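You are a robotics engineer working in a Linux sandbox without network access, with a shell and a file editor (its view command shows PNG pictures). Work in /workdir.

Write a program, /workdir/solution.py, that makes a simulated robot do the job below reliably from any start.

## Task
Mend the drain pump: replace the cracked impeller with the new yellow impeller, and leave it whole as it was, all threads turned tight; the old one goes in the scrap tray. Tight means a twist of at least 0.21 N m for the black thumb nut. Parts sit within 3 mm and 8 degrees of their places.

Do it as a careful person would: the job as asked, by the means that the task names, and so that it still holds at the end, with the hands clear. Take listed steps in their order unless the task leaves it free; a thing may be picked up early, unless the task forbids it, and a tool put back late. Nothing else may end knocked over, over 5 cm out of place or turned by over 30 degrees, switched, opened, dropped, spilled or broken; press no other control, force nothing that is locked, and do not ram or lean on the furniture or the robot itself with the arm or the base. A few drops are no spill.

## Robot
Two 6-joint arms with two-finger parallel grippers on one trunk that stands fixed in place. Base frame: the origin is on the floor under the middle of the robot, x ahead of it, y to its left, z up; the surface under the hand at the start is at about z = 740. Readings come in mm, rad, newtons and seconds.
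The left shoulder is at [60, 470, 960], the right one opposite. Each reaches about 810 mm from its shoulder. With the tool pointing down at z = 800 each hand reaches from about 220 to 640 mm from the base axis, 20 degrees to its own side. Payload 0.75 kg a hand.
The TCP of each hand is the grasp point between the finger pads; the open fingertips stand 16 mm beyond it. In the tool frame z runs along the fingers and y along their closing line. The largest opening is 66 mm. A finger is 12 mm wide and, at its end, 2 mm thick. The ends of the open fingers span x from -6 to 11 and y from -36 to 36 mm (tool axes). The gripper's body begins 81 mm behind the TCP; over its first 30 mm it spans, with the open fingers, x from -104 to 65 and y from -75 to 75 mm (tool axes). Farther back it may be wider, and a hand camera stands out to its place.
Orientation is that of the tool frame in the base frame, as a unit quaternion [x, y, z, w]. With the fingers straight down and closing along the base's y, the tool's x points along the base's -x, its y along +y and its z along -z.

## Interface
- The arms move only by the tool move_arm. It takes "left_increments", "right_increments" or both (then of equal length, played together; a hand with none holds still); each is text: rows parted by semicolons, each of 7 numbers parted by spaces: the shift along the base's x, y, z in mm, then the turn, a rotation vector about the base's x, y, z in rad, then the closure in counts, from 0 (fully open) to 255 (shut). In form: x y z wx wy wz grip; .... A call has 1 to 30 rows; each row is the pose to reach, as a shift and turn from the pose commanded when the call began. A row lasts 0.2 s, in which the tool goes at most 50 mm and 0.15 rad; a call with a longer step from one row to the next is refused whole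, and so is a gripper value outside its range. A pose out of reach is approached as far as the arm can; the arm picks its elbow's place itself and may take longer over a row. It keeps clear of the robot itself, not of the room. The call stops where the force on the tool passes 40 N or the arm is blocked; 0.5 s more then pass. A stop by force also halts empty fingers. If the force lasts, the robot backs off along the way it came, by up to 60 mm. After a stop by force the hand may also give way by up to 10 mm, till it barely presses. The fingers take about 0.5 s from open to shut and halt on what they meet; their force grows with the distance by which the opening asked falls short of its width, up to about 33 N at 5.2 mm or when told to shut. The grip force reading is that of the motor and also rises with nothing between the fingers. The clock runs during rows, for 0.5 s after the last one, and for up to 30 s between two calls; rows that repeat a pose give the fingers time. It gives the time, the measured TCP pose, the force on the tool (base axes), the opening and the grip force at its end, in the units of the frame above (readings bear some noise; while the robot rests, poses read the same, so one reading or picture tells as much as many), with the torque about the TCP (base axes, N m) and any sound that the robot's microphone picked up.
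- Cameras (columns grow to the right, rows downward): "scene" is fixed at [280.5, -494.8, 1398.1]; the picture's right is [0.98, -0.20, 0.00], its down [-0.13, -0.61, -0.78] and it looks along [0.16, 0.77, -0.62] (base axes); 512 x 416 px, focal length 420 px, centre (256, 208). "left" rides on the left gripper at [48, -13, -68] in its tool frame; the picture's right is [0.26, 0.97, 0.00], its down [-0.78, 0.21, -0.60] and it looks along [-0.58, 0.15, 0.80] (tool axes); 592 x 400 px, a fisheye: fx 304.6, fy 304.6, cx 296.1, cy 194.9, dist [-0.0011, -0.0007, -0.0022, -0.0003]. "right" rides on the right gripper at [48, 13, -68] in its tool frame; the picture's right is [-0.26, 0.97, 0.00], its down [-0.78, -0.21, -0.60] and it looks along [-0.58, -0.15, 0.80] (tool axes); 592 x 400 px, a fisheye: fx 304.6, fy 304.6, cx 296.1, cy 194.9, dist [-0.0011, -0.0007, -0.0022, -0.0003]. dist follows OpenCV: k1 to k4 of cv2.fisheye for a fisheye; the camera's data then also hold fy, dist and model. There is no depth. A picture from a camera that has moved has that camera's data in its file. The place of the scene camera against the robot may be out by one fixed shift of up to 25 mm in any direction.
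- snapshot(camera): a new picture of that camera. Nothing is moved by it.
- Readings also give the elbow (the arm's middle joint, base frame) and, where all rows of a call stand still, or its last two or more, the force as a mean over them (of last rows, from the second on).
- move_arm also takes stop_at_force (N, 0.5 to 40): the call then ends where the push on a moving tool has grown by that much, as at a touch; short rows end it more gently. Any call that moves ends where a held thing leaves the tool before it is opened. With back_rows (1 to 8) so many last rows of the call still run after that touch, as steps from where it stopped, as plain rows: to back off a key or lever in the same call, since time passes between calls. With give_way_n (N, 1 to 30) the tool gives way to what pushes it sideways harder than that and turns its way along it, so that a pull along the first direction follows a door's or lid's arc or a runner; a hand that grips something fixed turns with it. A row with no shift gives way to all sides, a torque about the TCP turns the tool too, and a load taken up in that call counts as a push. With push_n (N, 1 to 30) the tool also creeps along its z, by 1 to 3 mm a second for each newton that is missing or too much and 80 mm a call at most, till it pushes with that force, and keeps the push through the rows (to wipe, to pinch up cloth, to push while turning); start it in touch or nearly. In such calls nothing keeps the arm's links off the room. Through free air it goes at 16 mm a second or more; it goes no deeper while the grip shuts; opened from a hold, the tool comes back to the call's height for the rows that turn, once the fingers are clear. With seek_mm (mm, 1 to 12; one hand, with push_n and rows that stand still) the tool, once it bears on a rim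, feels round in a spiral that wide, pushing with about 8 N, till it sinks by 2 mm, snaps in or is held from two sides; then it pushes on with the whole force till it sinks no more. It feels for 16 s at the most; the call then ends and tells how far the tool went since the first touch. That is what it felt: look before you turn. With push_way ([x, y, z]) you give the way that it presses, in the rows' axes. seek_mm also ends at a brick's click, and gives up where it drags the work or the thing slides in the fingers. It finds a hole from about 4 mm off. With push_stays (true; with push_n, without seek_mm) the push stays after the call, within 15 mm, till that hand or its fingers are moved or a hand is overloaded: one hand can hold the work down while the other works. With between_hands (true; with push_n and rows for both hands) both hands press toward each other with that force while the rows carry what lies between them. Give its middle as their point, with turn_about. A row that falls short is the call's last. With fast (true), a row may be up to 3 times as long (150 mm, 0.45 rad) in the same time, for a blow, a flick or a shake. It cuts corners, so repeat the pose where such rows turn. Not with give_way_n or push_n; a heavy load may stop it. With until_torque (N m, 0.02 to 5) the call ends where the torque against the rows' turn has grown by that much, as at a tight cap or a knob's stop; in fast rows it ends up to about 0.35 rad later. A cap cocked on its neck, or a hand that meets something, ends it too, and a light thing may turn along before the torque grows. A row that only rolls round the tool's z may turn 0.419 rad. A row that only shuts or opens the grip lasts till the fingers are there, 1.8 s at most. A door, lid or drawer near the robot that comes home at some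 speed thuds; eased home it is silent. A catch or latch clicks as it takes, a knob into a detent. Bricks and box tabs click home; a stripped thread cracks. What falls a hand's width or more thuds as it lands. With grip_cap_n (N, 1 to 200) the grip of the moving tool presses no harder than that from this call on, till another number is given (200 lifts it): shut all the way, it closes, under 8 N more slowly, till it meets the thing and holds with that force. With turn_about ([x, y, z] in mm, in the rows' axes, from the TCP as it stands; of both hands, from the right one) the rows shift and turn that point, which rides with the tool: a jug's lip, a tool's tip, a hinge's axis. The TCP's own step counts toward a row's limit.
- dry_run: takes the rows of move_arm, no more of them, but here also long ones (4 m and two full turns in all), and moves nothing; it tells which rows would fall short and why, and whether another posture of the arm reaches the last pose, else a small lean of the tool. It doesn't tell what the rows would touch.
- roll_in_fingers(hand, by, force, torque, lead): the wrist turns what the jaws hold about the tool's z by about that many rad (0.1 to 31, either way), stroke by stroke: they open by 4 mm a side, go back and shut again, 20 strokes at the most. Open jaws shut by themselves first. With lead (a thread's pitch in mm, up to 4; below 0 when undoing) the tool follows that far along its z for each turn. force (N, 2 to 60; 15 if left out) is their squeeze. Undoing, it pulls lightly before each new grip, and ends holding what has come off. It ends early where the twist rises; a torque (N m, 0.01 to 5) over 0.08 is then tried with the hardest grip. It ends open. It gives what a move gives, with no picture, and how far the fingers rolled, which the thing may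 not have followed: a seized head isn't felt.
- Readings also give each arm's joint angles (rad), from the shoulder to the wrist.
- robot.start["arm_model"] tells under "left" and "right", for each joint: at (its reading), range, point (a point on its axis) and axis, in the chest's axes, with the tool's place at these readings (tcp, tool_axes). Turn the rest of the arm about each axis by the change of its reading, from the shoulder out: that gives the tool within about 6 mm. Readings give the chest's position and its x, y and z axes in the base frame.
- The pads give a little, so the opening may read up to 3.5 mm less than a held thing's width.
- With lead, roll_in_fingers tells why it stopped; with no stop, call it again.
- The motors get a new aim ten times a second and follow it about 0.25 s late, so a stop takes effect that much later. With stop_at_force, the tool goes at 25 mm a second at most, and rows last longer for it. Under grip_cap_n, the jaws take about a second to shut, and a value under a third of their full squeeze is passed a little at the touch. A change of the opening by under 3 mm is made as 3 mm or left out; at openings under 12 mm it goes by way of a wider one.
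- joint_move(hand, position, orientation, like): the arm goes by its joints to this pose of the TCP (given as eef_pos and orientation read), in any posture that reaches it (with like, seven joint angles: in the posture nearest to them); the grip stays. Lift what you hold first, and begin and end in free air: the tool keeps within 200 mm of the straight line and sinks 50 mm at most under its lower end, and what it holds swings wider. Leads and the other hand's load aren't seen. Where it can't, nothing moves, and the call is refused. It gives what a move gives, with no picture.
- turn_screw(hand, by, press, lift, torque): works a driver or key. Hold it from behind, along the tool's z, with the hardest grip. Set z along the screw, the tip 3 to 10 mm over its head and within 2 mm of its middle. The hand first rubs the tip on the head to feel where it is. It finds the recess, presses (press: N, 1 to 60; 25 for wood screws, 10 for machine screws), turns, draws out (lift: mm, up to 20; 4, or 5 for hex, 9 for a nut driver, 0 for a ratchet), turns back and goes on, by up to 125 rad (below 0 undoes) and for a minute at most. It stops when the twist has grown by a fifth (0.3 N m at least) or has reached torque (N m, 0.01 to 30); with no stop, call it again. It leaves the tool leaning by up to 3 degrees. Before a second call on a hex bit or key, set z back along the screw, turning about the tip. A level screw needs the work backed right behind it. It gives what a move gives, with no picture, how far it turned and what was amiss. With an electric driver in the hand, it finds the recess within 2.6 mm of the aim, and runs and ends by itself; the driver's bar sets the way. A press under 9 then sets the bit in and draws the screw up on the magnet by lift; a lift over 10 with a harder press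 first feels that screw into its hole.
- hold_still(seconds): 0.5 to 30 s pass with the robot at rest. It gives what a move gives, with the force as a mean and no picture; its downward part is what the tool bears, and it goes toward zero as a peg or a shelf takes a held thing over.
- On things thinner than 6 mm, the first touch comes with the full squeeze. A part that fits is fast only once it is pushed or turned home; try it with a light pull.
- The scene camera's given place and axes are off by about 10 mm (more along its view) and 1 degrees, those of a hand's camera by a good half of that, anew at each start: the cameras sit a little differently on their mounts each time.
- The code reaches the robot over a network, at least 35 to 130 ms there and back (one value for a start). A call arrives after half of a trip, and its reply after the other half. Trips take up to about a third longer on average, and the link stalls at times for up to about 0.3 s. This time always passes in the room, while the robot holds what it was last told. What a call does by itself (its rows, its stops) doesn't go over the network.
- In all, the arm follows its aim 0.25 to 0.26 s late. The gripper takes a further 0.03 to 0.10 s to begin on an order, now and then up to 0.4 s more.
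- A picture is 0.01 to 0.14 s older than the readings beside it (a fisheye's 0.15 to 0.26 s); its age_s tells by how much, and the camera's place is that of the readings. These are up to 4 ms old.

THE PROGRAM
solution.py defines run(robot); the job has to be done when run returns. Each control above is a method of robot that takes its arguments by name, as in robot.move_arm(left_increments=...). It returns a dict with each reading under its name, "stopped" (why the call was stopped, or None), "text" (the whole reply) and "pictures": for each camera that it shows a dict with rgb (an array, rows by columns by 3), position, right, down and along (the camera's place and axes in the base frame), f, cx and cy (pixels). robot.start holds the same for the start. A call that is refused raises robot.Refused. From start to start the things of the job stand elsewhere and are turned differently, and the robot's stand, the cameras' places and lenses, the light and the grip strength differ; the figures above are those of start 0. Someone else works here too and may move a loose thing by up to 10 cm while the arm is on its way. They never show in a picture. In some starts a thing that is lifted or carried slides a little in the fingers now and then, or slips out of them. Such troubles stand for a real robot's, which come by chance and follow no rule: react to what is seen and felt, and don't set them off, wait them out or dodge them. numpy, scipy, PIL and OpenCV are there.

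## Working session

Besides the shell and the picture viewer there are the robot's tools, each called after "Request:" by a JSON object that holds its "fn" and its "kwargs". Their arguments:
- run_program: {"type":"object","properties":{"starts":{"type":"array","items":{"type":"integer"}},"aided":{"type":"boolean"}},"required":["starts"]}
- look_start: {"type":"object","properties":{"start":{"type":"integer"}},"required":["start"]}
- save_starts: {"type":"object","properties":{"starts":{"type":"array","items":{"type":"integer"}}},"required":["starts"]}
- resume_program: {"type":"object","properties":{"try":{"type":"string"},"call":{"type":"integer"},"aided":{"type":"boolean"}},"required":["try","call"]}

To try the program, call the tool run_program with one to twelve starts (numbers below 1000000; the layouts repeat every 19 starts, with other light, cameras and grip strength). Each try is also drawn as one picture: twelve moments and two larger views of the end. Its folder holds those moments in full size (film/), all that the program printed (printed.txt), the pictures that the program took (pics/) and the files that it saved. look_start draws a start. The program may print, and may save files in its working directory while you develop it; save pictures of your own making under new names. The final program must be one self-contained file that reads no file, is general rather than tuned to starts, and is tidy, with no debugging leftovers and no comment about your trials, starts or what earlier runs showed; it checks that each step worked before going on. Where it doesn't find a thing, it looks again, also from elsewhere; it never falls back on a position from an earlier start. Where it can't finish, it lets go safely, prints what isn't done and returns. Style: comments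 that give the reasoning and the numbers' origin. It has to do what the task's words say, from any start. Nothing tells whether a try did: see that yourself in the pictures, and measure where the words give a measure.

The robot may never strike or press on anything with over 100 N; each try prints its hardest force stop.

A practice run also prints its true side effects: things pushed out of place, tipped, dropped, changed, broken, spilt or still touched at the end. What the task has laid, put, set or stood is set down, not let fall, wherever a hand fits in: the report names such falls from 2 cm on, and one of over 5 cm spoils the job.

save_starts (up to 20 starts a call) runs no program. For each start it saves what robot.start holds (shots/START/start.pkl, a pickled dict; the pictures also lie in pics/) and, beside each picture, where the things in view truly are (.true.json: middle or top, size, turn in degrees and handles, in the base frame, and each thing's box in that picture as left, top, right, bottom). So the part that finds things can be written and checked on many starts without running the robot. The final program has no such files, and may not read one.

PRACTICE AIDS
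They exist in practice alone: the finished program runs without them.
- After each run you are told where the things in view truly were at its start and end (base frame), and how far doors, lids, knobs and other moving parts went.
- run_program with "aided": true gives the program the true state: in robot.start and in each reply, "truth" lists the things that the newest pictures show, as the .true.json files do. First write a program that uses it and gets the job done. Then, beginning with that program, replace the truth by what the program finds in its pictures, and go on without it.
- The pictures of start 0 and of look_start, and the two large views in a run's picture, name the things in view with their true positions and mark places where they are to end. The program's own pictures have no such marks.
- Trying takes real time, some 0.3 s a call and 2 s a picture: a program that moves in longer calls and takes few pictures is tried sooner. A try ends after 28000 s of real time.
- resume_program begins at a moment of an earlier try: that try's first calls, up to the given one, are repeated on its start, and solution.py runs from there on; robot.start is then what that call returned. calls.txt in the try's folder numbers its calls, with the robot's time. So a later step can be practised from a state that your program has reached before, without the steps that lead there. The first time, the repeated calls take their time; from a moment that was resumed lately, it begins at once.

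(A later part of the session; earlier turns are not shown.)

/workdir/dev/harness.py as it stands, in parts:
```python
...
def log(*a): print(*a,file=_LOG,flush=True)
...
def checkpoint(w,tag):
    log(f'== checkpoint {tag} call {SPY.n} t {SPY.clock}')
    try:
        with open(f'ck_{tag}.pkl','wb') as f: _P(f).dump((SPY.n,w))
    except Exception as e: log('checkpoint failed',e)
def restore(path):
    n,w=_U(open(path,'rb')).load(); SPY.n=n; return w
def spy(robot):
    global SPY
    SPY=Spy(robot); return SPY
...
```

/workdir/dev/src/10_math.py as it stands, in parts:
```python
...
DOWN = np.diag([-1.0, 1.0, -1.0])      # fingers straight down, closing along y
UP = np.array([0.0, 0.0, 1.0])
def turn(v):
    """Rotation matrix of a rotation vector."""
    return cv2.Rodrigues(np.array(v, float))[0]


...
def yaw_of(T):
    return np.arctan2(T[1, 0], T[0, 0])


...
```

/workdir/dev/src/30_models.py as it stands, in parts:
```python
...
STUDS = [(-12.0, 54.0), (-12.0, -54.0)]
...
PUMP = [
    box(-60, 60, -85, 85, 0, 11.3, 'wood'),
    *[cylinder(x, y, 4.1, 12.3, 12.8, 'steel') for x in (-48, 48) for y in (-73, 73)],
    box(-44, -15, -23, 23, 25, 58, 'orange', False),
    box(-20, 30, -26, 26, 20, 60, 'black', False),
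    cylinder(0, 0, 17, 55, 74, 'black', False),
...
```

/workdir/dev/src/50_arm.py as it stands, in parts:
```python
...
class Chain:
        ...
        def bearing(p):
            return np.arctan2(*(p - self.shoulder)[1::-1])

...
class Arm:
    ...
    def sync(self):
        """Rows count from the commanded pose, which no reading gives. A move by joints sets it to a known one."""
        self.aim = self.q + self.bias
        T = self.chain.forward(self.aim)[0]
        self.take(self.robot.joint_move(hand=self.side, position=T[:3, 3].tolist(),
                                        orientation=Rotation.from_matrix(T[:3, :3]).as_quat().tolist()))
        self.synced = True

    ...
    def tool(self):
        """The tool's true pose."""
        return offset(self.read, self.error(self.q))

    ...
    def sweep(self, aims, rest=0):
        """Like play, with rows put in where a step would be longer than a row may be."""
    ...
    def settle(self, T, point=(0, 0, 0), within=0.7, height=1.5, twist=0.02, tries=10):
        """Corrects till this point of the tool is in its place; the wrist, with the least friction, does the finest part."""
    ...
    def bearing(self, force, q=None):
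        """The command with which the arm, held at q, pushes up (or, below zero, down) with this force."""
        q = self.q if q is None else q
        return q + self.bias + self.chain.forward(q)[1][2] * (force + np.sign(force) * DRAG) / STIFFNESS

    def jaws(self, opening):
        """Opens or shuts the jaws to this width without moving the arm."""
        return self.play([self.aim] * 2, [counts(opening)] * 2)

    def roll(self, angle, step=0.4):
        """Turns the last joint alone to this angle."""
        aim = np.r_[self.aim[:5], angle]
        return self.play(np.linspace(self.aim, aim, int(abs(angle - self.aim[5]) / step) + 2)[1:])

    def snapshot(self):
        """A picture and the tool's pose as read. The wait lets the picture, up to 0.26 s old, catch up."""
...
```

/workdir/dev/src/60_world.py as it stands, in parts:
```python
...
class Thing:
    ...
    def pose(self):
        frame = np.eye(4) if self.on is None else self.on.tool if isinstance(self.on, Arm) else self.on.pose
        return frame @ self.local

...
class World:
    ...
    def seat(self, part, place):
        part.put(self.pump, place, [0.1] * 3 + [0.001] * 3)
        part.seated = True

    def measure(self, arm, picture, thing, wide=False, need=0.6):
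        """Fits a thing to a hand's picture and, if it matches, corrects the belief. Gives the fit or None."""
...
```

```bash
cd /workdir/dev; cat src/40_vision.py
```

```text
# ----------------------------------------------------------------------------- measuring in pictures

class Picture:
    def __init__(self, data):
        self.f = np.array([data['f'], data.get('fy', data['f'])])
        self.centre = np.array([data['cx'], data['cy']])
        self.dist = data.get('dist')
        self.given = pose(data['position'], squared_up(np.column_stack([data['right'], data['down'], data['along']])))
        self.colours = data['rgb'].astype(np.float32) @ CHANNELS.T
        self.size = np.array(self.colours.shape[1::-1])

    def bend(self, angle):
        k, a2 = self.dist, angle * angle
        return 1 + a2 * (k[0] + a2 * (k[1] + a2 * (k[2] + a2 * k[3])))

    def project(self, P):
        """Pixels of points given in the camera's frame."""
        if self.dist is None:
            return self.centre + self.f * P[..., :2] / np.maximum(P[..., 2:], 1.0)
        r = np.hypot(P[..., 0], P[..., 1]) + 1e-12
        angle = np.minimum(np.arctan2(r, P[..., 2]), 1.6)       # the lens formula holds no farther out
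        return self.centre + self.f * P[..., :2] * (angle * self.bend(angle) / r)[..., None]

    def rays(self, uv):
        xy = (np.asarray(uv, float) - self.centre) / self.f
        if self.dist is None:
            return unit(np.concatenate([xy, np.ones_like(xy[..., :1])], -1))
        d = np.linalg.norm(xy, axis=-1, keepdims=True) + 1e-12
        angle = d / self.bend(d / self.bend(d))
        return np.concatenate([xy / d * np.sin(angle), np.cos(angle)], -1)

    def inside(self, uv, margin):
        ok = ((uv > margin) & (uv < self.size - 1 - margin)).all(-1)
        if self.dist is not None:                               # a fisheye's corners are black
            ok &= np.linalg.norm(uv - self.centre, axis=-1) < 305 - margin
        return ok

    def covered(self, solids):
        """Mask of the pixels that these solids hide or that show nothing, with 4 px to spare."""
        grid = np.stack(np.meshgrid(np.arange(2, self.size[0], 4), np.arange(2, self.size[1], 4)), -1)
        flat = grid.reshape(-1, 2)
        mask = (cast(solids, self.rays(flat))[1] >= 0) | ~self.inside(flat, 0)
        mask = cv2.dilate(mask.reshape(grid.shape[:2]).astype(np.uint8), np.ones((3, 3), np.uint8))
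        return cv2.resize(mask, self.size.tolist(), interpolation=cv2.INTER_NEAREST) > 0


def sample(image, uv):
    out = cv2.remap(image, uv.astype(np.float32), None, cv2.INTER_LINEAR, borderMode=cv2.BORDER_REPLICATE)
    return out.reshape(uv.shape[:-1] + (-1,))


def tones(colours, level):
    """Warmth and lightness against the bench's brightness, each clipped so that shading counts little."""
    y = colours[..., 0]
    return np.stack([np.clip((colours[..., 1] / (y + 25) - 0.1) / 0.3, -1, 1),
                     np.clip(np.log((y + 10) / (level + 10)) / 0.7, -1, 0.6)], -1).astype(np.float32)


class View:
    """A body in one picture. place(x) gives its pose in the camera's frame for the unknowns x.

    The other solids, given in the camera's frame, may hide it or lie behind it; what the
    blind ones cover is not looked at.
    """

    def __init__(self, picture, body, place, others=(), blind=()):
        self.picture, self.body, self.place = picture, body, place
        self.others, self.blind = list(others), list(blind)

    def outline(self, x):
        """Every 4 px along the body's visible outline: point, pixel, outward normal and step in colour."""
        pic, T = self.picture, self.place(x)
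        body, rows = moved(self.body, T), [np.zeros((0, 10))]
        for k, solid in enumerate(body):
            front = solid.planes[:, 3] > 0
            edges = solid.edges[front[solid.edges[:, 2]] != front[solid.edges[:, 3]]]
            if not solid.traced or not len(edges):
                continue
            a, b = solid.points[edges[:, 0]], solid.points[edges[:, 1]]
            length = np.linalg.norm(pic.project(a) - pic.project(b), axis=1).clip(1e-6, 800)
            ends = np.cumsum(length)
            at = np.arange(2, ends[-1], 4)
            i = np.searchsorted(ends, at)
            t = ((ends[i] - at) / length[i])[:, None]
            out = unit(np.cross(a[i], b[i]))
            out *= -np.sign(out @ solid.points.mean(0))[:, None]
            rows.append(np.column_stack([a[i] * t + b[i] * (1 - t), unit(b[i] - a[i]), out, np.full(len(i), k)]))
        rows = np.vstack(rows)
        P, along, out, own = rows[:, :3], rows[:, 3:6], rows[:, 6:9], rows[:, 9]
        uv = pic.project(P)
        normal = unit(pic.project(P + 0.1 * along) - uv)[:, ::-1] * [1, -1]
        normal *= np.sign(((pic.project(P + 0.1 * out) - uv) * normal).sum(1))[:, None]
        # An edge is of use where nothing hides it and each side keeps its colour for 2 px.
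        solids = body + self.others + self.blind
        depth, which = cast(solids, pic.rays(np.vstack([uv + d * normal for d in (-2, -0.7, 0.7, 2.5)])))
        depth, which = depth.reshape(4, -1), which.reshape(4, -1)
        colour = paints(solids)[which]
        step = colour[1] - colour[2]
        ok = (which[1] == own) & (colour[0] == colour[1]).all(1) & (colour[2] == colour[3]).all(1)
        ok &= (np.linalg.norm(step, axis=1) > 35) & (depth[2] > np.linalg.norm(P, axis=1) - 3) & pic.inside(uv, 5)
        return apply(inv(T), P[ok]), uv[ok], normal[ok], step[ok]

    def edges(self, x, reach):
        """The outline's points with the pixels where the picture has that step, and how clear it is (0 to 1)."""
        P, uv, normal, step = self.outline(x)
        if not len(P):
            return P, uv, normal, np.zeros(0)
        s = np.arange(-reach - 1, reach + 1.01, 0.5)
        line, along = uv[:, None] + s[:, None] * normal[:, None], normal[:, None, ::-1] * [1, -1]
        profile = sum(sample(self.picture.colours, line + d * along) for d in (-1, 0, 1)) / 3
        weight = step * [0.5, 1, 1]                             # shadows change brightness more than hue
        value = np.einsum('nsc,nc->ns', profile, weight / (weight * step).sum(1, keepdims=True))
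        drop, s = value[:, :-4] - value[:, 4:], s[2:-2]
        peak = (drop[:, 1:-1] >= drop[:, :-2]) & (drop[:, 1:-1] > drop[:, 2:])
        i = np.where(peak, drop[:, 1:-1] * (1 - 0.5 * (s[1:-1] / reach) ** 2), -1).argmax(1) + 1
        n = np.arange(len(i))
        a, b, c = drop[n, i - 1], drop[n, i], drop[n, i + 1]
        found = peak[n, i - 1] & (b > 0.1)
        shift = np.where(found, s[i] + 0.25 * (a - c) / np.minimum(a - 2 * b + c, -1e-6), 0)
        return P, uv + shift[:, None] * normal, normal, np.where(found, np.minimum(b / 0.3, 1), 0)

    def patch(self, x, count=700, rim=12):
        """Points on the body and on a rim around it, with the tones expected there."""
        pic, T = self.picture, self.place(x)
        body = moved(self.body, T)
        uv = pic.project(np.vstack([s.points for s in body]))
        rim = min(rim, 0.2 * np.ptp(uv, axis=0).max())
        low, high = np.maximum(uv.min(0) - rim, 0), np.minimum(uv.max(0) + rim, pic.size)
        if (high - low).min() < 6:
            return None
        d = np.sqrt(np.prod(high - low) / count)
        grid = np.stack(np.meshgrid(np.arange(low[0], high[0], d), np.arange(low[1], high[1], d)), -1)
        rays, solids = pic.rays(grid.reshape(-1, 2)), body + self.others
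        depth, which = cast(solids, rays)
        own = (which >= 0) & (which < len(body))
        if own.sum() < 10:
            return None
        kernel = np.ones((2 * int(np.ceil(rim / d)) + 1,) * 2, np.uint8)
        keep = cv2.dilate(own.reshape(grid.shape[:2]).astype(np.uint8), kernel).ravel() > 0
        P = rays * np.where(own, depth, np.median(depth[own]))[:, None]
        return apply(inv(T), P[keep]), tones(paints(solids)[which[keep]], PAINT['bench'][0])

    def search(self, x, root, rounds=7, count=200):
        """Coarse match of coloured areas by the cross-entropy method; root is a square root of x's covariance."""
        pic = self.picture
        mask = pic.covered(self.blind)
        bench = ~mask & (pic.colours[..., 1] < -0.08 * pic.colours[..., 0])
        level = np.median(pic.colours[..., 0][bench if bench.sum() > 500 else ~mask])
        seen = np.dstack([tones(pic.colours, level), mask.astype(np.float32)])
        # However many unknowns there are, a pose has six directions: search along those only.
        T = self.place(x)
        effect = np.column_stack([gap(self.place(x + d / 100), T) * [1, 1, 1, 50, 50, 50] for d in root.T])
        basis = root @ np.linalg.svd(effect, full_matrices=False)[2].T
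        rng, mean, cov = np.random.default_rng(0), np.zeros(basis.shape[1]), np.eye(basis.shape[1])
        for k in range(rounds):
            if k % 2 == 0:
                patch = self.patch(x + basis @ mean)
                if patch is None:
                    return x, np.inf
            z = rng.multivariate_normal(mean, cov, count * (3 if k == 0 else 1))
            z[0] = mean
            uv = pic.project(np.stack([apply(self.place(x + basis @ v), patch[0]) for v in z]))
            got = sample(cv2.GaussianBlur(seen, (0, 0), max(1.0, 4 - k)), uv)
            unseen = np.maximum(got[..., 2], ~pic.inside(uv, 0))
            miss = np.minimum(((got[..., :2] - patch[1]) ** 2).sum(-1), 2)
            cost = ((1 - unseen) * miss + 0.7 * unseen).mean(1) + 0.002 * (z ** 2).sum(1)
            best = z[np.argsort(cost)[:16]]
            mean = best[:5].mean(0)
            cov = (best - mean).T @ (best - mean) / len(best) + 0.1 * cov
        return x + basis @ mean, cost.min()


class Fit:
    """Moves the unknowns from start till the views' outlines lie on the pictures' edges.

    mean and root give what was known before. The result is x with its covariance, the
    number of outline points that matched within a pixel, and their share of all.
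    """

    def __init__(self, views, start, mean, root, reaches):
        z, eye = np.linalg.solve(root, start - mean), np.eye(len(mean))
        for reach in reaches:
            found = [(view, *view.edges(mean + root @ z, reach)) for view in views]

            def misses(z):
                return np.concatenate([((view.picture.project(apply(view.place(mean + root @ z), P)) - uv) * n).sum(1)
                                       for view, P, uv, n, _ in found])

            clear, miss = np.concatenate([f[-1] for f in found]), misses(z)
            J = np.column_stack([(misses(z + d / 1000) - miss) * 1000 for d in eye])
            step = 0 * z
            for scale in reach / np.array([2, 3, 4, 5]):        # outliers count less and less
                w = clear / (1 + ((miss + J @ step) / max(scale, 0.5)) ** 2) / max(1.0, reach / 2) ** 2
                information = J.T @ (J * w[:, None]) + eye
                step = -np.linalg.solve(information, J.T @ (w * miss) + z)
            z = z + step
        matched = (clear > 0) & (np.abs(miss + J @ step) < 1)
        self.x, self.cov = mean + root @ z, root @ np.linalg.inv(information) @ root.T
        self.count, self.share = matched.sum(), matched.sum() / max(1, len(matched))
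        self.surprise = np.linalg.norm(z)


class Belief:
    """One Gaussian over named groups of unknowns, so that a picture of one thing corrects the others too."""

    def __init__(self):
        self.mean, self.cov, self.slots = np.zeros(0), np.zeros((0, 0)), {}

    def __getitem__(self, name):
        return self.mean[self.slots[name]]

    def forget(self, name, sigma, keep=0.0):
        """Lets a group fall back toward zero with this spread; keep is the part that stays."""
        if name not in self.slots:
            self.slots[name] = len(self.mean) + np.arange(len(sigma))
            self.mean, self.cov = np.pad(self.mean, (0, len(sigma))), np.pad(self.cov, (0, len(sigma)))
        i = self.slots[name]
        self.mean[i] *= keep
        self.cov[i] *= keep
        self.cov[:, i] *= keep
        self.cov[i, i] += (1 - keep ** 2) * np.square(sigma)

    def loosen(self, name, sigma):
        self.cov[self.slots[name], self.slots[name]] += np.square(sigma)

    def part(self, names):
        """Numbers, mean and square root of the covariance of these groups."""
        i = np.concatenate([self.slots[name] for name in names])
        return i, self.mean[i], np.linalg.cholesky(self.cov[np.ix_(i, i)])

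    def absorb(self, i, fit):
        before = self.cov[np.ix_(i, i)]
        gain = np.linalg.solve(before, self.cov[i]).T
        self.mean += gain @ (fit.x - self.mean[i])
        self.cov += gain @ (fit.cov - before) @ gain.T
        self.cov = (self.cov + self.cov.T) / 2
```

```bash
cd /workdir/dev; cat src/50_arm.py src/60_world.py
```

```text
# ----------------------------------------------------------------------------- the arms

JOINTS = [0, 1, 3, 4, 5, 6]            # the third of the seven readings is a dummy
OPEN = 66.0
MM_PER_RAD = np.array([1, 1, 1, 200, 200, 200.0])      # a turn weighs as it moves the tool, 200 mm from the wrist
# Half the friction band: how far a joint's command must lead before the joint follows (measured).
BAND = np.array([4.5, 13, 8, 2, 1, 4]) / 1000
STIFFNESS = np.array([120, 120, 120, 20, 20, 20]) * 1000.0      # N mm per rad that a joint lags (measured)
DRAG = 3.4                              # N: that friction, as felt at the tool going up or down
# The readings' errors act like offsets of the six joints, a shift, and a small rest that is local to a posture.
LASTING_ERROR = [0.02, 0.01, 0.015, 0.045, 0.03, 0.045, 4, 4, 6]
LOCAL_ERROR = [0.5, 0.5, 0.5, 0.002, 0.002, 0.002]
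# The left hand camera in tool axes, as the pictures' data give it; the right one is its mirror image.
MOUNT = pose([48.8, -11.9, -67.4], squared_up([[0.2563, -0.7758, -0.5765], [0.9666, 0.2059, 0.1527], [0.0002, -0.5964, 0.8027]]))


def counts(opening):
    return int(round(255 * (1 - opening / OPEN)))


class Chain:
    """An arm's kinematics, from robot.start['arm_model']."""

    def __init__(self, model, chest):
        self.zero, self.range = np.array(model['at'])[JOINTS], np.array(model['range'])[JOINTS]
        self.axes = unit(np.array(model['axis'])[JOINTS]) @ chest[:3, :3].T
        self.points = apply(chest, np.array(model['point'])[JOINTS])
        self.tool = chest @ pose(model['tcp'], squared_up(np.array(model['tool_axes']).T))
        self.shoulder = self.points[1]
        self.hand_length = np.linalg.norm(self.tool[:3, 3] - self.points[4])
        self.stretch = np.linalg.norm(self.points[2] - self.points[1]) + np.linalg.norm(self.points[4] - self.points[2])

    def forward(self, q):
        """The tool's pose and its Jacobian."""
        T, axes, points = np.eye(4), [], []
        for axis, point, angle in zip(self.axes, self.points, q - self.zero):
            axes.append(T[:3, :3] @ axis)
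            points.append(apply(T, point))
            R = turn(axis * angle)
            T = T @ pose(point - R @ point, R)
        T = T @ self.tool
        return T, np.vstack([np.cross(axes, T[:3, 3] - np.array(points)).T, np.transpose(axes)])

    def inverse(self, T, q, hold=0.0):
        """Joint angles for pose T, next to q; hold (mm per rad) keeps them near q where T says little."""
        seed = q = np.array(q, float)
        for _ in range(40):
            F, J = self.forward(q)
            J = J * MM_PER_RAD[:, None]
            step = np.linalg.solve(J.T @ J + np.eye(6) * (9 + hold ** 2), J.T @ (gap(T, F) * MM_PER_RAD) + hold ** 2 * (seed - q))
            q = q + step / max(1, np.abs(step).max() / 0.3)
            if np.abs(step).max() < 2e-5:
                break
        return q

    def slack(self, T):
        """How far the wrist stays inside the arm's full stretch at this tool pose."""
        return self.stretch - np.linalg.norm(T[:3, 3] - self.hand_length * T[:3, 2] - self.shoulder)

    def posture(self, T):
        """Joint angles for pose T with the elbow up and the last joint within half a turn of its middle."""
        def bearing(p):
            return np.arctan2(*(p - self.shoulder)[1::-1])

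        q = np.array([0, 0.5, 1.3, 0, 1.35, 0])               # hand down at mid reach
        q[0] = self.zero[0] + self.axes[0, 2] * wrap(bearing(T[:3, 3]) - bearing(self.points[4]))
        F, J = self.forward(q)
        q[5] = rotvec(T[:3, :3] @ F[:3, :3].T) @ J[3:, 5]
        q = self.inverse(T, q)
        q[5] = wrap(q[5])
        return q


class Arm:
    """Moves a hand to true poses, making up for the readings' errors and the joints' friction."""

    def __init__(self, robot, side, belief):
        self.robot, self.side, self.belief = robot, side, belief
        start = robot.start
        self.chain = Chain(start['arm_model'][side], pose(start['chest position'], squared_up(np.transpose(start['chest axes']))))
        self.mount = MOUNT if side == 'left' else np.diag([1, -1, 1, 1.0]) @ MOUNT @ np.diag([-1, 1, 1, 1.0])
        self.eye = self.mount                                   # where the camera truly sits
        self.lasting, self.local = side + ' lasting', side + ' local'
        belief.forget(self.lasting, LASTING_ERROR)
        belief.forget(self.local, LOCAL_ERROR)
        self.grip, self.held = 0, None
        self.take(start)
        self.aim, self.bias, self.synced = self.q, np.zeros(6), False
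        self.last_seen = self.read

    def take(self, reply):
        side = self.side
        self.reply = reply
        self.read = pose(reply[side + '_eef_pos'], Rotation.from_quat(reply[side + '_orientation']).as_matrix())
        self.q = self.chain.inverse(self.read, np.array(reply[side + '_joint angles'])[JOINTS], hold=80)
        self.width = reply[side + '_gripper_width']
        self.force, self.torque = np.array(reply[side + '_force']), np.array(reply[side + '_torque'])
        return reply

    def sync(self):
        """Rows count from the commanded pose, which no reading gives. A move by joints sets it to a known one."""
        self.aim = self.q + self.bias
        T = self.chain.forward(self.aim)[0]
        self.take(self.robot.joint_move(hand=self.side, position=T[:3, 3].tolist(),
                                        orientation=Rotation.from_matrix(T[:3, :3]).as_quat().tolist()))
        self.synced = True

    def error_map(self, q):
        """Matrix from the lasting and local errors to the tool's shift and turn in this posture."""
        return np.hstack([self.chain.forward(q)[1], np.eye(6)[:, :3], np.eye(6)])

    def error(self, q):
        return self.error_map(q) @ np.r_[self.belief[self.lasting], self.belief[self.local]]

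    @property
    def tool(self):
        """The tool's true pose."""
        return offset(self.read, self.error(self.q))

    def joints_for(self, T, seed=None):
        """The joint readings at which the tool is truly at T."""
        q = self.chain.posture(T) if seed is None else seed
        for _ in range(2):
            q = self.chain.inverse(offset(T, -self.error(q)), q)
        return q

    def play(self, aims, grips=None):
        """Commands these joint angles, one row each, in as many calls as they need; False if a call ended early."""
        grips = grips or [self.grip] * len(aims)
        for k in range(0, len(aims), 30):
            start, rows = self.chain.forward(self.aim)[0], [np.zeros(7)]
            for aim, grip in zip(aims[k:k + 30], grips[k:]):
                row = np.r_[gap(self.chain.forward(aim)[0], start), grip]
                if np.linalg.norm(row[3:6] - rows[-1][3:6]) > 3:   # past half a turn the rotation vector flips over
                    row[3:6] -= 2 * np.pi * unit(row[3:6])
                rows.append(row)
            text = '; '.join('%.2f %.2f %.2f %.5f %.5f %.5f %d' % tuple(row) for row in rows[1:])
            reply = self.take(self.robot.move_arm(**{self.side + '_increments': text}))
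            self.aim, self.grip = aim, grip
            if reply['stopped'] or 'out of reach' in reply['text']:
                self.aim, self.synced = self.q, False
                return False
        return True

    def sweep(self, aims, rest=0):
        """Like play, with rows put in where a step would be longer than a row may be."""
        rows = [self.aim]
        for aim in aims:
            step = gap(self.chain.forward(aim)[0], self.chain.forward(rows[-1])[0])
            n = int(np.ceil(max(np.linalg.norm(step[:3]) / 46, np.linalg.norm(step[3:]) / 0.14, abs(aim - rows[-1])[5] / 1.5, 1e-6)))
            rows += list(np.linspace(rows[-1], aim, n + 1)[1:])
        return self.play(rows[1:] + rows[-1:] * rest)

    def follow(self, path, rest=0):
        """Takes the joints along a path, leading each by its friction band in the way that it goes."""
        start, aims = self.q, []
        lead, way, anchor = np.clip(self.aim - self.q - self.bias, -BAND - 0.008, BAND + 0.008), np.zeros(6), self.q
        for q in path:
            moving = np.abs(q - anchor) > 0.004
            way, anchor = np.where(moving, np.sign(q - anchor), way), np.where(moving, q, anchor)
            aims.append(q + self.bias + np.where(way, way * BAND, lead))
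        if not self.sweep(aims, rest):
            return False
        # A joint that has come a good way rests at the edge of its band; what is left over is sag.
        sure = way * (self.q - start) > 0.012
        self.bias = self.bias + np.where(sure, 0.6 * (self.aim - self.q - self.bias - way * BAND), 0)
        return True

    def correct(self, step):
        """A small change of the joints. The command is added to, so a joint that sticks is soon pulled along."""
        lead, way = self.aim - self.q - self.bias, np.sign(step) * (np.abs(step) > 0.003)
        slack = np.maximum(0.6 * BAND - way * lead, 0)
        return self.sweep([self.aim + 0.8 * step + way * slack], rest=1)

    def line(self, T, step=40.0, near=False):
        """Joint path on which the TCP goes straight to T while the joints share out the turn."""
        goal = self.joints_for(T, self.q if near else None)
        A, B = self.chain.forward(self.q)[0], self.chain.forward(goal)[0]
        n = int(np.ceil(max(np.linalg.norm(B[:3, 3] - A[:3, 3]) / step, np.abs(goal - self.q).max() / 0.125,
                            np.linalg.norm(gap(B, A)[3:]) / 0.125, 1e-6)))
        path = []
        for t in np.arange(1, n) / n:
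            q = self.q + t * (goal - self.q)
            between = pose(A[:3, 3] + t * (B[:3, 3] - A[:3, 3]), self.chain.forward(q)[0][:3, :3])
            path.append(self.chain.inverse(between, q) if self.chain.slack(between) > 3 else q)
        return path + [goal]

    def go(self, T, step=40.0, near=False):
        return self.follow(self.line(T, step, near))

    def settle(self, T, point=(0, 0, 0), within=0.7, height=1.5, twist=0.02, tries=10):
        """Corrects till this point of the tool is in its place; the wrist, with the least friction, does the finest part."""
        for _ in range(tries):
            miss = apply(T, point) - apply(self.tool, point)
            spin = gap(T, self.tool)[3:]
            posed = abs(miss[2]) < height and np.linalg.norm(spin[:2]) < 0.02
            if posed and abs(spin[2]) < twist and np.linalg.norm(miss[:2]) < within:
                return True
            if posed and np.linalg.norm(miss[:2]) < 2.5:
                J = self.chain.forward(self.q)[1][:, 3:]
                J = np.vstack([(J[:3] + np.cross(J[3:].T, T[:3, :3] @ point).T)[:2], J[5]])
                step = np.r_[0, 0, 0, np.linalg.solve(J, np.r_[miss[:2], spin[2]])]
            else:
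                step = self.joints_for(T, self.q) - self.q
            if not self.correct(step):
                return False
        return False

    def bearing(self, force, q=None):
        """The command with which the arm, held at q, pushes up (or, below zero, down) with this force."""
        q = self.q if q is None else q
        return q + self.bias + self.chain.forward(q)[1][2] * (force + np.sign(force) * DRAG) / STIFFNESS

    def jaws(self, opening):
        """Opens or shuts the jaws to this width without moving the arm."""
        return self.play([self.aim] * 2, [counts(opening)] * 2)

    def roll(self, angle, step=0.4):
        """Turns the last joint alone to this angle."""
        aim = np.r_[self.aim[:5], angle]
        return self.play(np.linspace(self.aim, aim, int(abs(angle - self.aim[5]) / step) + 2)[1:])

    def snapshot(self):
        """A picture and the tool's pose as read. The wait lets the picture, up to 0.26 s old, catch up."""
        self.take(self.robot.hold_still(seconds=0.5))
        picture = Picture(self.robot.snapshot(camera=self.side)['pictures'][self.side])
        travel = np.linalg.norm(gap(self.read, self.last_seen) * MM_PER_RAD)
        self.belief.forget(self.local, LOCAL_ERROR, keep=0.9 * np.exp(-travel / 80))
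        self.last_seen = self.read
        return picture

    def calibrate(self):
        """Finds where the camera truly sits from the fingers' outlines at three openings."""
        def place(x):
            return inv(pose(x[:3]) @ self.mount @ pose(R=turn(x[3:])))

        views = []
        for opening in (20, 42, OPEN):
            self.jaws(opening)
            picture = self.snapshot()
            views.append(View(picture, fingers(self.width), place))
        mean, root = np.zeros(6), np.diag([5, 5, 5, 0.01, 0.01, 0.01])
        fit = Fit(views, views[-1].search(mean, root)[0], mean, root, (20, 12, 8, 5, 3, 2, 2))
        if fit.share < 0.75:
            return False
        self.eye = inv(place(fit.x))
        return True


# ----------------------------------------------------------------------------- what is where

class Thing:
    """A body whose pose is kept on the bench (on is None), on another thing or in a hand."""

    def __init__(self, name, solids, belief):
        self.name, self.solids, self.belief = name, solids, belief
        self.on, self.base, self.seated = None, None, False

    def put(self, on, base, sigma):
        self.on, self.base, self.seated = on, base, False
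        self.belief.forget(self.name, sigma)

    @property
    def known(self):
        return self.base is not None

    @property
    def local(self):
        return self.base @ nudge(self.belief[self.name])

    @property
    def pose(self):
        frame = np.eye(4) if self.on is None else self.on.tool if isinstance(self.on, Arm) else self.on.pose
        return frame @ self.local

    @property
    def xy(self):
        return self.pose[:2, 3]


def standing(shift, spin):
    """Spread of a pose that is unsure on the bench but upright."""
    return [shift, shift, 0.2, 0.002, 0.002, spin]


class World:
    def __init__(self, robot):
        self.robot, self.belief = robot, Belief()
        self.left, self.right = Arm(robot, 'left', self.belief), Arm(robot, 'right', self.belief)
        self.pump = Thing('pump', PUMP, self.belief)
        self.housing = Thing('pump housing', HOUSING, self.belief)
        self.nuts = [Thing(name + ' thumb nut', NUT, self.belief) for name in ('first', 'second')]
        self.old = Thing('cracked impeller', impeller('brown'), self.belief)
        self.new = Thing('yellow impeller', impeller('yellow'), self.belief)
        self.things = [self.pump, self.housing, *self.nuts, self.old, self.new]

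    def seat(self, part, place):
        part.put(self.pump, place, [0.1] * 3 + [0.001] * 3)
        part.seated = True

    def measure(self, arm, picture, thing, wide=False, need=0.6):
        """Fits a thing to a hand's picture and, if it matches, corrects the belief. Gives the fit or None."""
        group = [t for t in self.things if t is thing or (t.on is thing and t.seated)]
        body = [s for t in group for s in (t.solids if t is thing else moved(t.solids, t.local))]
        to_camera = inv(arm.tool @ arm.eye)
        rest = [t for t in self.things if t.known and t not in group]
        others = [s for t in rest if t.on is not arm for s in moved(t.solids, to_camera @ t.pose)]
        blind = moved(fingers(arm.width), inv(arm.eye))
        blind += [s for t in rest if t.on is arm for s in moved(t.solids, to_camera @ t.pose)]
        if thing.on is arm:
            names = [thing.name]
            self.belief.loosen(thing.name, [0.5, 0.3, 0.7, 0.015, 0.025, 0.015])     # it may have slid

            def place(x):
                return inv(arm.eye) @ thing.base @ nudge(x)
        else:
            stack = [thing] if thing.on is None else [thing.on, thing]
            names = [arm.lasting, arm.local] + [t.name for t in stack]
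            error_map, read = arm.error_map(arm.q), picture.given @ inv(arm.mount)

            def place(x):
                T = inv(offset(read, error_map @ x[:15]) @ arm.eye)
                for t, part in zip(stack, x[15:].reshape(-1, 6)):
                    T = T @ t.base @ nudge(part)
                return T
        i, mean, root = self.belief.part(names)
        view = View(picture, body, place, others, blind)
        start = view.search(mean, root)[0] if wide else mean
        fit = Fit([view], start, mean, root, (8, 5, 3, 2, 2) if wide else (6, 4, 3, 2, 2))
        if fit.share < need or fit.count < 15:
            return None if wide else self.measure(arm, picture, thing, True, need)
        self.belief.absorb(i, fit)
        return fit
```

```bash
cd /workdir/dev; cat lib1.py e7.py e3.py harness.py mk.sh last.sh
```

```text
def tr(name): return [(t['centre'],t['yaw'],t['tilt'],t['foot_top_z']) for t in SPY.truth if name in t['name']]
def lag(a,tag): log(tag,'lag',(a.aim-a.q)*1000,'bias',a.bias*1000)
def facing(yaw): return turn(yaw*UP)@DOWN
def attach(arm,thing):
    thing.put(arm,inv(arm.tool)@thing.pose,[1.5,1.5,2,0.04,0.04,0.03]); arm.held=thing
def detach(arm,on=None):
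    t=arm.held; T=t.pose
    t.put(None,upright([*T[:2,3],740],yaw_of(T)),standing(2,0.05)); arm.held=None
def approach(w,arm,thing,h,yaw,opening,target=None):
    G=lambda dz: pose(thing.pose[:3,3]+[0,0,h+dz],facing(yaw))
    arm.go(G(40)); arm.jaws(opening); w.measure(arm,arm.snapshot(),target or thing)
    arm.go(G(2),step=10,near=True); say(arm,'go',G(0)); w.measure(arm,arm.snapshot(),target or thing)
    log(arm.settle(G(0))); say(arm,'settled',G(0))
def set_down(w,arm,xy,opening):
    t=arm.held
    G=lambda dz: upright([*xy,740+dz],yaw_of(t.pose))@inv(t.local)
    arm.go(pose([*xy,arm.tool[2,3]],arm.tool[:3,:3]),near=True)
    arm.go(G(15),near=True); w.measure(arm,arm.snapshot(),t)
    path=arm.line(G(0),4,True); arm.follow(path); log('z',t.pose[2,3])
    arm.sweep([arm.bearing(-2,path[-1])],rest=1); log('z',t.pose[2,3])
    arm.sweep([arm.bearing(-4,path[-1])],rest=1); log('z',t.pose[2,3])
    arm.sweep([arm.bearing(0)]); arm.jaws(opening); detach(arm); w.measure(arm,arm.snapshot(),t)
    arm.go(raised(arm.tool,50),step=12,near=True); w.measure(arm,arm.snapshot(),t); log(tr(t.name.split()[-1]))
def unscrew(w,L,nut):
    for i in range(20):
        L.jaws(0); L.roll(2.9); z=L.tool[2,3]; L.sweep([L.bearing(2.5)],rest=1); log('rise',i,L.tool[2,3]-z, L.tool[2,3]-nut.pose[2,3])
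        if L.tool[2,3]-z>3: break
        L.sweep([L.bearing(0)]); L.jaws(38); L.roll(-2.9)
def tr(name): return [(t['centre'],t['yaw'],t['tilt'],t['foot_top_z']) for t in SPY.truth if name in t['name']]
def lag(a,tag): log(tag,'lag',(a.aim-a.q)*1000,'bias',a.bias*1000)
def facing(yaw): return turn(yaw*UP)@DOWN
def attach(arm,thing):
    thing.put(arm,inv(arm.tool)@thing.pose,[1.5,1.5,2,0.04,0.04,0.03]); arm.held=thing
def detach(arm,on=None):
    t=arm.held; T=t.pose
    t.put(None,upright([*T[:2,3],740],yaw_of(T)),standing(2,0.05)); arm.held=None
def approach(w,arm,thing,h,yaw,opening,target=None):
    G=lambda dz: pose(thing.pose[:3,3]+[0,0,h+dz],facing(yaw))
    arm.go(G(40)); arm.jaws(opening); w.measure(arm,arm.snapshot(),target or thing)
    arm.go(G(2),step=10,near=True); say(arm,'go',G(0)); w.measure(arm,arm.snapshot(),target or thing)
    log(arm.settle(G(0))); say(arm,'settled',G(0))
def set_down(w,arm,xy,opening):
    t=arm.held
    G=lambda dz: upright([*xy,740+dz],yaw_of(t.pose))@inv(t.local)
    arm.go(pose([*xy,arm.tool[2,3]],arm.tool[:3,:3]),near=True)
    arm.go(G(15),near=True); w.measure(arm,arm.snapshot(),t)
    path=arm.line(G(0),4,True); arm.follow(path); log('z',t.pose[2,3])
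    arm.sweep([arm.bearing(-2,path[-1])],rest=1); log('z',t.pose[2,3])
    arm.sweep([arm.bearing(-4,path[-1])],rest=1); log('z',t.pose[2,3])
    arm.sweep([arm.bearing(0)]); arm.jaws(opening); detach(arm); w.measure(arm,arm.snapshot(),t)
    arm.go(raised(arm.tool,50),step=12,near=True); w.measure(arm,arm.snapshot(),t); log(tr(t.name.split()[-1]))
def unscrew(w,L,nut):
    for i in range(20):
        L.jaws(0); L.roll(2.9); z=L.tool[2,3]; L.sweep([L.bearing(2.5)],rest=1); log('rise',i,L.tool[2,3]-z, L.tool[2,3]-nut.pose[2,3])
        if L.tool[2,3]-z>3: break
        L.sweep([L.bearing(0)]); L.jaws(38); L.roll(-2.9)
def refresh(w):
    w.pump.solids=PUMP; w.old.solids=impeller('brown'); w.new.solids=impeller('yellow')
def insert(w,L,seat,top,forces):
    t=L.held
    G=lambda dz: raised(w.pump.pose@seat,dz)@inv(t.local)
    h=lambda: (inv(w.pump.pose@seat)@t.pose)[:3,3]
    def look(): p=L.snapshot(); w.measure(L,p,t); w.measure(L,p,w.pump); log('at',h(),tr(t.name.split()[-1]))
    L.go(raised(L.tool,max(0,top+30-h()[2])),near=True)
    L.go(G(top+30)); look()
    L.go(G(top+5),step=8,near=True); look()
    log(L.settle(G(top+3),t.local[:3,3],0.6)); look()
    path=L.line(G(top-6),3,True); L.follow(path); look()
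    path=L.line(G(0),4,True); L.follow(path); look()
    for f in forces:
        L.sweep([L.bearing(-f,path[-1])],rest=1); log('push',f,h(),tr(t.name.split()[-1]))
    look()
def run(robot):
    robot=spy(robot); w=restore('/workdir/runs/012_start4/ck_g.pkl'); L,R=w.left,w.right; refresh(w)
    n=w.new; L.go(raised(L.tool,30)); w.belief.loosen(n.name,standing(1,0.05)); w.measure(L,L.snapshot(),n)
    n.put(None,n.pose@upright([0,0,0],-np.pi/2),standing(0.5,0.01))
    approach(w,L,n,31,yaw_of(n.pose),28)
    L.jaws(0); attach(L,n); w.measure(L,L.snapshot(),n)
    checkpoint(w,'h')
    insert(w,L,pose([0,0,82]),15.5,(3,6,9,12,15,18,21,24))
    L.sweep([L.bearing(0)]); L.jaws(30); L.held=None; w.seat(n,pose([0,0,82])); L.go(raised(L.tool,40),step=10,near=True); w.measure(L,L.snapshot(),w.pump); log(tr('yellow'))
    checkpoint(w,'i')
    L.go(raised(L.tool,40))
    h=w.housing
    L.go(pose([*h.xy,900],DOWN))
    approach(w,L,h,52,yaw_of(h.pose),46)
    L.jaws(0); attach(L,h)
    insert(w,L,pose([0,0,78]),44,(3,6,10))
    L.sweep([L.bearing(0)]); L.jaws(46); L.held=None; w.seat(h,pose([0,0,78])); L.go(raised(L.tool,50),step=10,near=True); w.measure(L,L.snapshot(),w.pump); log(tr('housing'))
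    n=w.nuts[0]
    L.go(pose([*n.xy,900],DOWN))
    approach(w,L,n,22,0,40)
    L.jaws(0); attach(L,n)
    checkpoint(w,'j')
    insert(w,L,upright([*STUDS[0],113],2.9-0.48+yaw_of(n.pose)),9,(2,4))
    checkpoint(w,'k')
def run(robot):
    robot=spy(robot)
    T={t['name']:t for t in robot.start['truth']}
    w=World(robot); L,R=w.left,w.right
    w.pump.put(None,upright(np.r_[np.array(T['pump housing']['centre'][:2])-[16,0],740]),standing(10,0.05))
    w.seat(w.housing,pose([0,0,78]))
    for n,s in zip(w.nuts,STUDS): w.seat(n,pose([*s,108]))
    def lag(a,tag): log(tag,'lag',(a.aim-a.q)*1000,'bias',a.bias*1000)
    R.sync(); lag(R,'sync'); L.sync(); lag(L,'sync')
    R.go(pose([300,-330,1000],DOWN)); lag(R,'go')
    L.go(pose([330,440,980],DOWN)); lag(L,'go')
    for a in (-2.9,-1.5,0,1.5,2.9,0):
        L.roll(a); lag(L,'roll'); log(L.q*1000)
    log(L.calibrate(),gap(L.eye,L.mount))
    P=w.pump.pose
    for d,Rm in (([-40,20,200],DOWN),([-20,60,170],turn([0,0,-0.7])@DOWN),([-70,0,170],turn([0,-0.25,0])@DOWN)):
        G=P@pose(d,Rm); L.go(G); say(L,'go',G); w.measure(L,L.snapshot(),w.pump,True)
    log('err',np.degrees(w.belief['left lasting'][:6]),w.belief['left lasting'][6:])
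    L.jaws(42)
    G=w.nuts[0].pose@pose([0,0,18+25],DOWN)
    L.go(G); say(L,'go',G); L.roll(-2.9); say(L,'roll',G); w.measure(L,L.snapshot(),w.pump)
    Rm=turn(UP*(yaw_of(L.tool)-np.pi))@DOWN
    G=pose(w.nuts[0].pose[:3,3]+[0,0,18+25],Rm)
    log(L.settle(G)); say(L,'settle',G)
    G=pose(w.nuts[0].pose[:3,3]+[0,0,23],Rm)
    L.go(G,step=8,near=True); say(L,'go',G); w.measure(L,L.snapshot(),w.pump); say(L,'seen',G)
    G=pose(w.nuts[0].pose[:3,3]+[0,0,23],Rm)
    log(L.settle(G)); say(L,'settle',G); lag(L,'')
    checkpoint(w,'a')
    L.jaws(0); say(L,'shut',G); w.measure(L,L.snapshot(),w.pump); say(L,'seen',G)
    for a in (-2.88,-2.86,-2.84,-2.82,-2.8,-2.77,-2.74,-2.7,-2.6,-2,-1,0,1,2,2.9):
        L.roll(a); say(L,'roll',G); lag(L,'')
    L.snapshot(); log([t for t in robot.truth if 'nut' in t['name']])
    for i in range(2):
        L.jaws(38); L.roll(-2.9); say(L,'back',G); L.jaws(0); L.roll(2.9); say(L,'turned',G); lag(L,''); L.snapshot(); log([t for t in robot.truth if 'nut' in t['name']])
    checkpoint(w,'b')
# development only: logs calls, saves overlays and checkpoints
import pickle, os, sys, time
np.set_printoptions(precision=2, suppress=True, linewidth=200)
_LOG=open('log.txt','w')
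def log(*a): print(*a,file=_LOG,flush=True)
class Spy:
    def __init__(s,robot,n=0): s._r=robot; s.start=robot.start; s.Refused=robot.Refused; s.n=n; s.truth=robot.start.get('truth'); s.clock=0
    def __getattr__(s,name):
        f=getattr(s._r,name)
        def call(**kw):
            s.n+=1; r=f(**kw)
            s.clock=r.get('clock',s.clock)
            if r.get('truth'): s.truth=r['truth']
            if name=='snapshot':
                s.last=r['pictures'][kw['camera']]; return r
            if name=='hold_still': return r
            extra=[l for l in r['text'].split('\n') if not l.startswith(('left_','right_','chest','clock','left joints allow','right joints allow','truth'))]
            side=kw.get('hand') or ('right' if 'right_increments' in kw else 'left')
            o={k:v for k,v in kw.items() if 'increments' not in k}
            if name!='dry_run': log(f"  #{s.n} {s.clock:.1f} {name} {side[0]} {o or ''} p{r[side+'_eef_pos']} w{r[side+'_gripper_width']} g{r[side+'_grasp_force']} F{r[side+'_force']} T{r[side+'_torque']}",r['stopped'] or '',extra or '')
            return r
        return call
_Pinit=Picture.__init__
def _pi(self,data): _Pinit(self,data); self.data=data; self.n=SPY.n if 'SPY' in globals() else 0
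Picture.__init__=_pi
_Finit=Fit.__init__
_cnt=[0]
def overlay(view,x,sc=2):
    pic=view.picture; im=cv2.resize(((pic.data['rgb']/255)**0.75*255).astype(np.uint8),None,fx=sc,fy=sc,interpolation=cv2.INTER_CUBIC)
    P,uv,n,w=view.edges(x,2); q=pic.project(apply(view.place(x),P)); r=((q-uv)*n).sum(1)
    for a,b,c in zip(q,w,r): cv2.circle(im,tuple(np.round(((a+.5)*sc-.5)*8).astype(int)),8,(255,0,0) if b==0 else (0,255,0) if abs(c)<1 else (255,0,255),-1,cv2.LINE_AA,3)
    return im[:,:,::-1]
def _fi(self,views,start,mean,root,reaches,*a,**k):
    _Finit(self,views,start,mean,root,reaches,*a,**k); _cnt[0]+=1
    os.makedirs('fit',exist_ok=True); name='fit/%04d_%03d'%(views[-1].picture.n,_cnt[0])
    if os.environ.get('NOFIT')!='1':
        cv2.imwrite(name+'.jpg',overlay(views[-1],self.x),[1,88])
    self.name=name; self.T=views[-1].place(self.x)
    log(f'    {name} share {self.share:.2f} n {self.count} surprise {self.surprise:.1f}')
Fit.__init__=_fi
_meas=World.measure
def _m(self,arm,picture,thing,*a,**k):
    before=inv(arm.tool)@thing.pose
    fit=_meas(self,arm,picture,thing,*a,**k)
    after=inv(arm.tool)@thing.pose
    if fit is not None and not hasattr(fit,'logged'):
        fit.logged=1; g=gap(after,before)
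        log('    meas',thing.name,'change',g[:3],np.degrees(g[3:]),'at',thing.pose[:3,3],np.degrees(rotvec(thing.pose)),*(['in hand',after[:3,3],np.degrees(rotvec(after[:3,:3]@DOWN))] if thing.on is arm else []))
        os.makedirs('obs',exist_ok=True)
        pickle.dump(dict(pic=picture.data,thing=thing.name,eye=arm.eye,width=arm.width,q=arm.q,tool=arm.tool,held=arm.held and arm.held.name,
            poses={t.name:inv(arm.tool@arm.eye)@t.pose for t in self.things if t.known},seated=[t.name for t in self.things if t.seated]),open('obs/'+fit.name[4:]+'.pkl','wb'))
    elif fit is None: log('    meas',thing.name,'FAILED')
    return fit
World.measure=_m
class _P(pickle.Pickler):
    def persistent_id(s,o):
        if isinstance(o,Spy): return 'robot'
        if isinstance(o,type) and globals().get(o.__name__) is o and o.__module__==Spy.__module__: return 'cls:'+o.__name__
class _U(pickle.Unpickler):
    def persistent_load(s,p): return SPY if p=='robot' else globals()[p[4:]]
    def find_class(s,m,n):
        return globals()[n] if n in globals() and isinstance(globals()[n],type) else super().find_class(m,n)
def checkpoint(w,tag):
    log(f'== checkpoint {tag} call {SPY.n} t {SPY.clock}')
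    try:
        with open(f'ck_{tag}.pkl','wb') as f: _P(f).dump((SPY.n,w))
    except Exception as e: log('checkpoint failed',e)
def restore(path):
    n,w=_U(open(path,'rb')).load(); SPY.n=n; return w
def spy(robot):
    global SPY
    SPY=Spy(robot); return SPY
def say(arm,tag,T=None):
    g=gap(arm.tool,T if T is not None else pose(R=DOWN)); log(tag,'tool' if T is None else 'miss',g[:3],np.degrees(g[3:]),'bias',arm.bias*1000)
#!/bin/bash
# usage: mk.sh exp.py  -> dev solution;  mk.sh -> final solution
cd /workdir/dev
if [ -n "$1" ]; then cat src/[0-8]*.py harness.py $1 > ../solution.py; else cat src/*.py > ../solution.py; fi
python3 -m py_compile ../solution.py
#!/bin/bash
cd /workdir/runs; echo /workdir/runs/$(ls -d */ | tail -1)
```

View /workdir/start0/pics/000_scene.png

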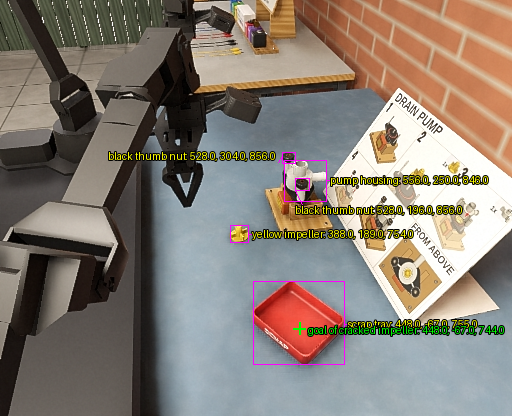

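```bash
cd /workdir; ls runs/013_start4 runs/013_start4/film; tail -n 30 runs/013_start4/log.txt | cut -c1-260; cat shots/0/pics/*scene.true.json | head -c 2500
```

```text
runs/013_start4:
calls.txt
ck_h.pkl
ck_i.pkl
ck_j.pkl
ck_k.pkl
film
film.png
fit
log.txt
obs
pics
printed.txt
solution.py

runs/013_start4/film:
00_350s.png
01_370s.png
02_390s.png
03_411s.png
04_435s.png
05_458s.png
06_458s.png
07_483s.png
08_509s.png
09_536s.png
10_565s.png
11_577s.png
  #477 567.5 move_arm l  p[479.6, 253.5, 886.2] w26.1 g33.6 F[1.1, -1.3, 1.7] T[0.08, -0.01, 0.04]  ['stops so far: 3, the hardest at 41 N']
  #478 568.5 move_arm l  p[479.5, 252.4, 885.5] w26.1 g33.3 F[0.7, -0.5, 2.5] T[0.1, 0.05, 0.09]  ['stops so far: 3, the hardest at 41 N']
True
    fit/0480_039 share 0.89 n 50 surprise 0.3
    meas first thumb nut change [ 0.14 -0.07 -0.1 ] [0.25 0.33 0.29] at [477.3  251.06 863.83] [ -0.59  -0.87 136.08] in hand [-0.08 -0.39 20.99] [0.73 3.3  2.51]
    fit/0480_040 share 0.97 n 219 surprise 1.3
    meas pump change [ 0.28  0.01 -0.11] [-0.05  0.02 -0.05] at [489.27 197.19 739.57] [ 0.04 -0.01  0.03]
at [ 0.12  0.04 11.19] [([477.0, 254.0, 872.0], 62.0, 4, [863.0, 882.0]), ([474.0, 402.0, 748.0], -76.0, 0, [740.0, 757.0])]
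  #481 570.9 move_arm l  p[480.1, 252.4, 883.4] w26.1 g33.0 F[-2.3, -0.7, 11.2] T[-0.02, 0.03, -0.08]  ['stops so far: 3, the hardest at 41 N']
    fit/0483_041 share 0.71 n 39 surprise 0.9
    meas first thumb nut change [0.16 0.   0.47] [-0.14  1.09  0.04] at [477.9  251.   853.63] [ -1.41  -0.25 136.03] in hand [ 0.07 -0.39 21.46] [0.62 4.39 2.54]
    fit/0483_042 share 0.96 n 226 surprise 0.7
    meas pump change [-0.13  0.13 -0.09] [-0.04  0.01 -0.01] at [489.27 197.2  739.57] [ 0.04 -0.01  0.04]
at [-0.71 -0.46  0.95] [([478.0, 254.0, 862.0], 62.0, 0, [854.0, 871.0]), ([474.0, 402.0, 748.0], -76.0, 0, [740.0, 757.0])]
  #484 573.0 move_arm l  p[480.6, 252.1, 875.6] w26.1 g32.6 F[-9.1, 2.7, 2.3] T[-0.08, -0.17, 0.01]  ['stops so far: 3, the hardest at 41 N']
    fit/0486_043 share 0.80 n 48 surprise 0.7
    meas first thumb nut change [0.05 0.06 0.13] [-0.08  1.12 -0.11] at [478.03 251.07 853.36] [ -1.24  -0.03 136.13] in hand [ 0.13 -0.32 21.59] [0.57 5.51 2.42]
    fit/0486_044 share 0.95 n 221 surprise 1.1
    meas pump change [ 0.21 -0.14 -0.03] [-0.03 -0.01 -0.03] at [489.27 197.2  739.57] [ 0.04 -0.01  0.03]
at [-0.42 -0.35  0.75] [([478.0, 254.0, 862.0], 62.0, 0, [854.0, 871.0]), ([474.0, 402.0, 748.0], -76.0, 0, [740.0, 757.0])]
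  #487 575.3 move_arm l  p[480.7, 252.0, 875.5] w26.1 g33.4 F[3.1, -1.3, 13.3] T[-0.12, 0.31, -0.05]  ['stops so far: 3, the hardest at 41 N']
push 2 [-0.53 -0.38  0.64] [([478.0, 254.0, 862.0], 62.0, 0, [854.0, 871.0]), ([474.0, 402.0, 748.0], -76.0, 0, [740.0, 757.0])]
  #488 576.3 move_arm l  p[480.7, 252.1, 875.5] w26.1 g33.0 F[1.3, -1.4, 16.2] T[-0.21, 0.16, 0.04]  ['stops so far: 3, the hardest at 41 N']
push 4 [-0.57 -0.52  0.63] [([478.0, 254.0, 862.0], 62.0, 0, [854.0, 871.0]), ([474.0, 402.0, 748.0], -76.0, 0, [740.0, 757.0])]
    fit/0490_045 share 0.81 n 48 surprise 0.3
    meas first thumb nut change [ 0.08  0.01 -0.05] [-0.04  0.51 -0.11] at [477.96 251.03 853.3 ] [ -2.15   0.04 136.37] in hand [ 0.21 -0.31 21.54] [0.55 6.02 2.3 ]
    fit/0490_046 share 0.96 n 220 surprise 0.7
    meas pump change [0.05 0.06 0.08] [-0.04 -0.   -0.02] at [489.27 197.2  739.57] [ 0.04 -0.01  0.03]
at [-0.56 -0.44  0.8 ] [([478.0, 254.0, 862.0], 62.0, 0, [854.0, 871.0]), ([474.0, 402.0, 748.0], -76.0, 0, [740.0, 757.0])]
== checkpoint k call 490 t 577.3
{"time_s": 0.0, "things": [{"name": "yellow impeller", "centre": [388.0, 189.0, 754.0], "size": [41.0, 41.0, 29.0], "yaw": 108.0, "tilt": 0, "foot_top_z": [740.0, 769.0], "box": [230, 225, 248, 242]}, {"name": "pump housing", "centre": [556.0, 250.0, 846.0], "size": [125.0, 90.0, 56.0], "yaw": -90.0, "tilt": 0, "foot_top_z": [818.0, 874.0], "box": [284, 160, 326, 201]}, {"name": "black thumb nut", "centre": [528.0, 304.0, 856.0], "size": [28.0, 28.0, 17.0], "yaw": -90.0, "tilt": 0, "foot_top_z": [848.0, 865.0], "box": [282, 152, 295, 163]}, {"name": "black thumb nut", "centre": [528.0, 196.0, 856.0], "size": [28.0, 28.0, 17.0], "yaw": -90.0, "tilt": 0, "foot_top_z": [848.0, 865.0], "box": [295, 178, 309, 190]}, {"name": "drain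 scrap", "top": [448.0, -67.0, 744.0], "size": [124.0, 104.0], "yaw": -57.0}, {"name": "scrap tray", "centre": [448.0, -67.0, 755.0], "size": [130.0, 110.0, 30.0], "yaw": -57.0, "tilt": 0, "foot_top_z": [740.0, 770.0], "box": [253, 281, 344, 364]}]}
```

```bash
cd /workdir/dev; cat > e8.py <<'EOF'
def tr(name): return [(t['centre'],t['yaw'],t['tilt'],t['foot_top_z']) for t in SPY.truth if name in t['name']]
def run(robot):
    robot=spy(robot); w=restore('/workdir/runs/013_start4/ck_k.pkl'); L,R=w.left,w.right
    w.pump.solids=PUMP
    L.sweep([L.bearing(0)]); L.jaws(38); L.sync(); L.held=None
    n=w.nuts[0]; w.seat(n,pose([*STUDS[0],114]))
    w.measure(L,L.snapshot(),w.pump); log('R',tr('nut'),L.q[5])
    G=pose(n.pose[:3,3]+[0,0,21],turn(UP*(yaw_of(L.tool)-np.pi))@DOWN)
    L.settle(G); L.roll(2.9)
    for i in range(5):
        L.jaws(0); L.roll(-2.9); L.snapshot(); log('R',i,tr('nut')[0],L.tool[:3,3],(L.aim-L.q)[5],L.torque,L.force)
        L.jaws(38); L.roll(2.9)
    checkpoint(w,'l')
    for i in range(3):
        L.jaws(0)
        for a in np.arange(2.7,-2.9,-0.2):
            L.roll(a); log('R',i,'%.1f lag %.1f'%(a,(L.aim-L.q)[5]*1000),L.torque,L.force,L.width, [l for l in L.reply['text'].split('\n') if 'ound' in l])
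            if abs(L.torque[2])>0.35: break
        L.snapshot(); log('R',i,tr('nut')[0])
        if abs(L.torque[2])>0.35: break
        L.jaws(38); L.roll(2.9)
    checkpoint(w,'m')
EOF
./mk.sh e8.py
```

```text
(no output)
```

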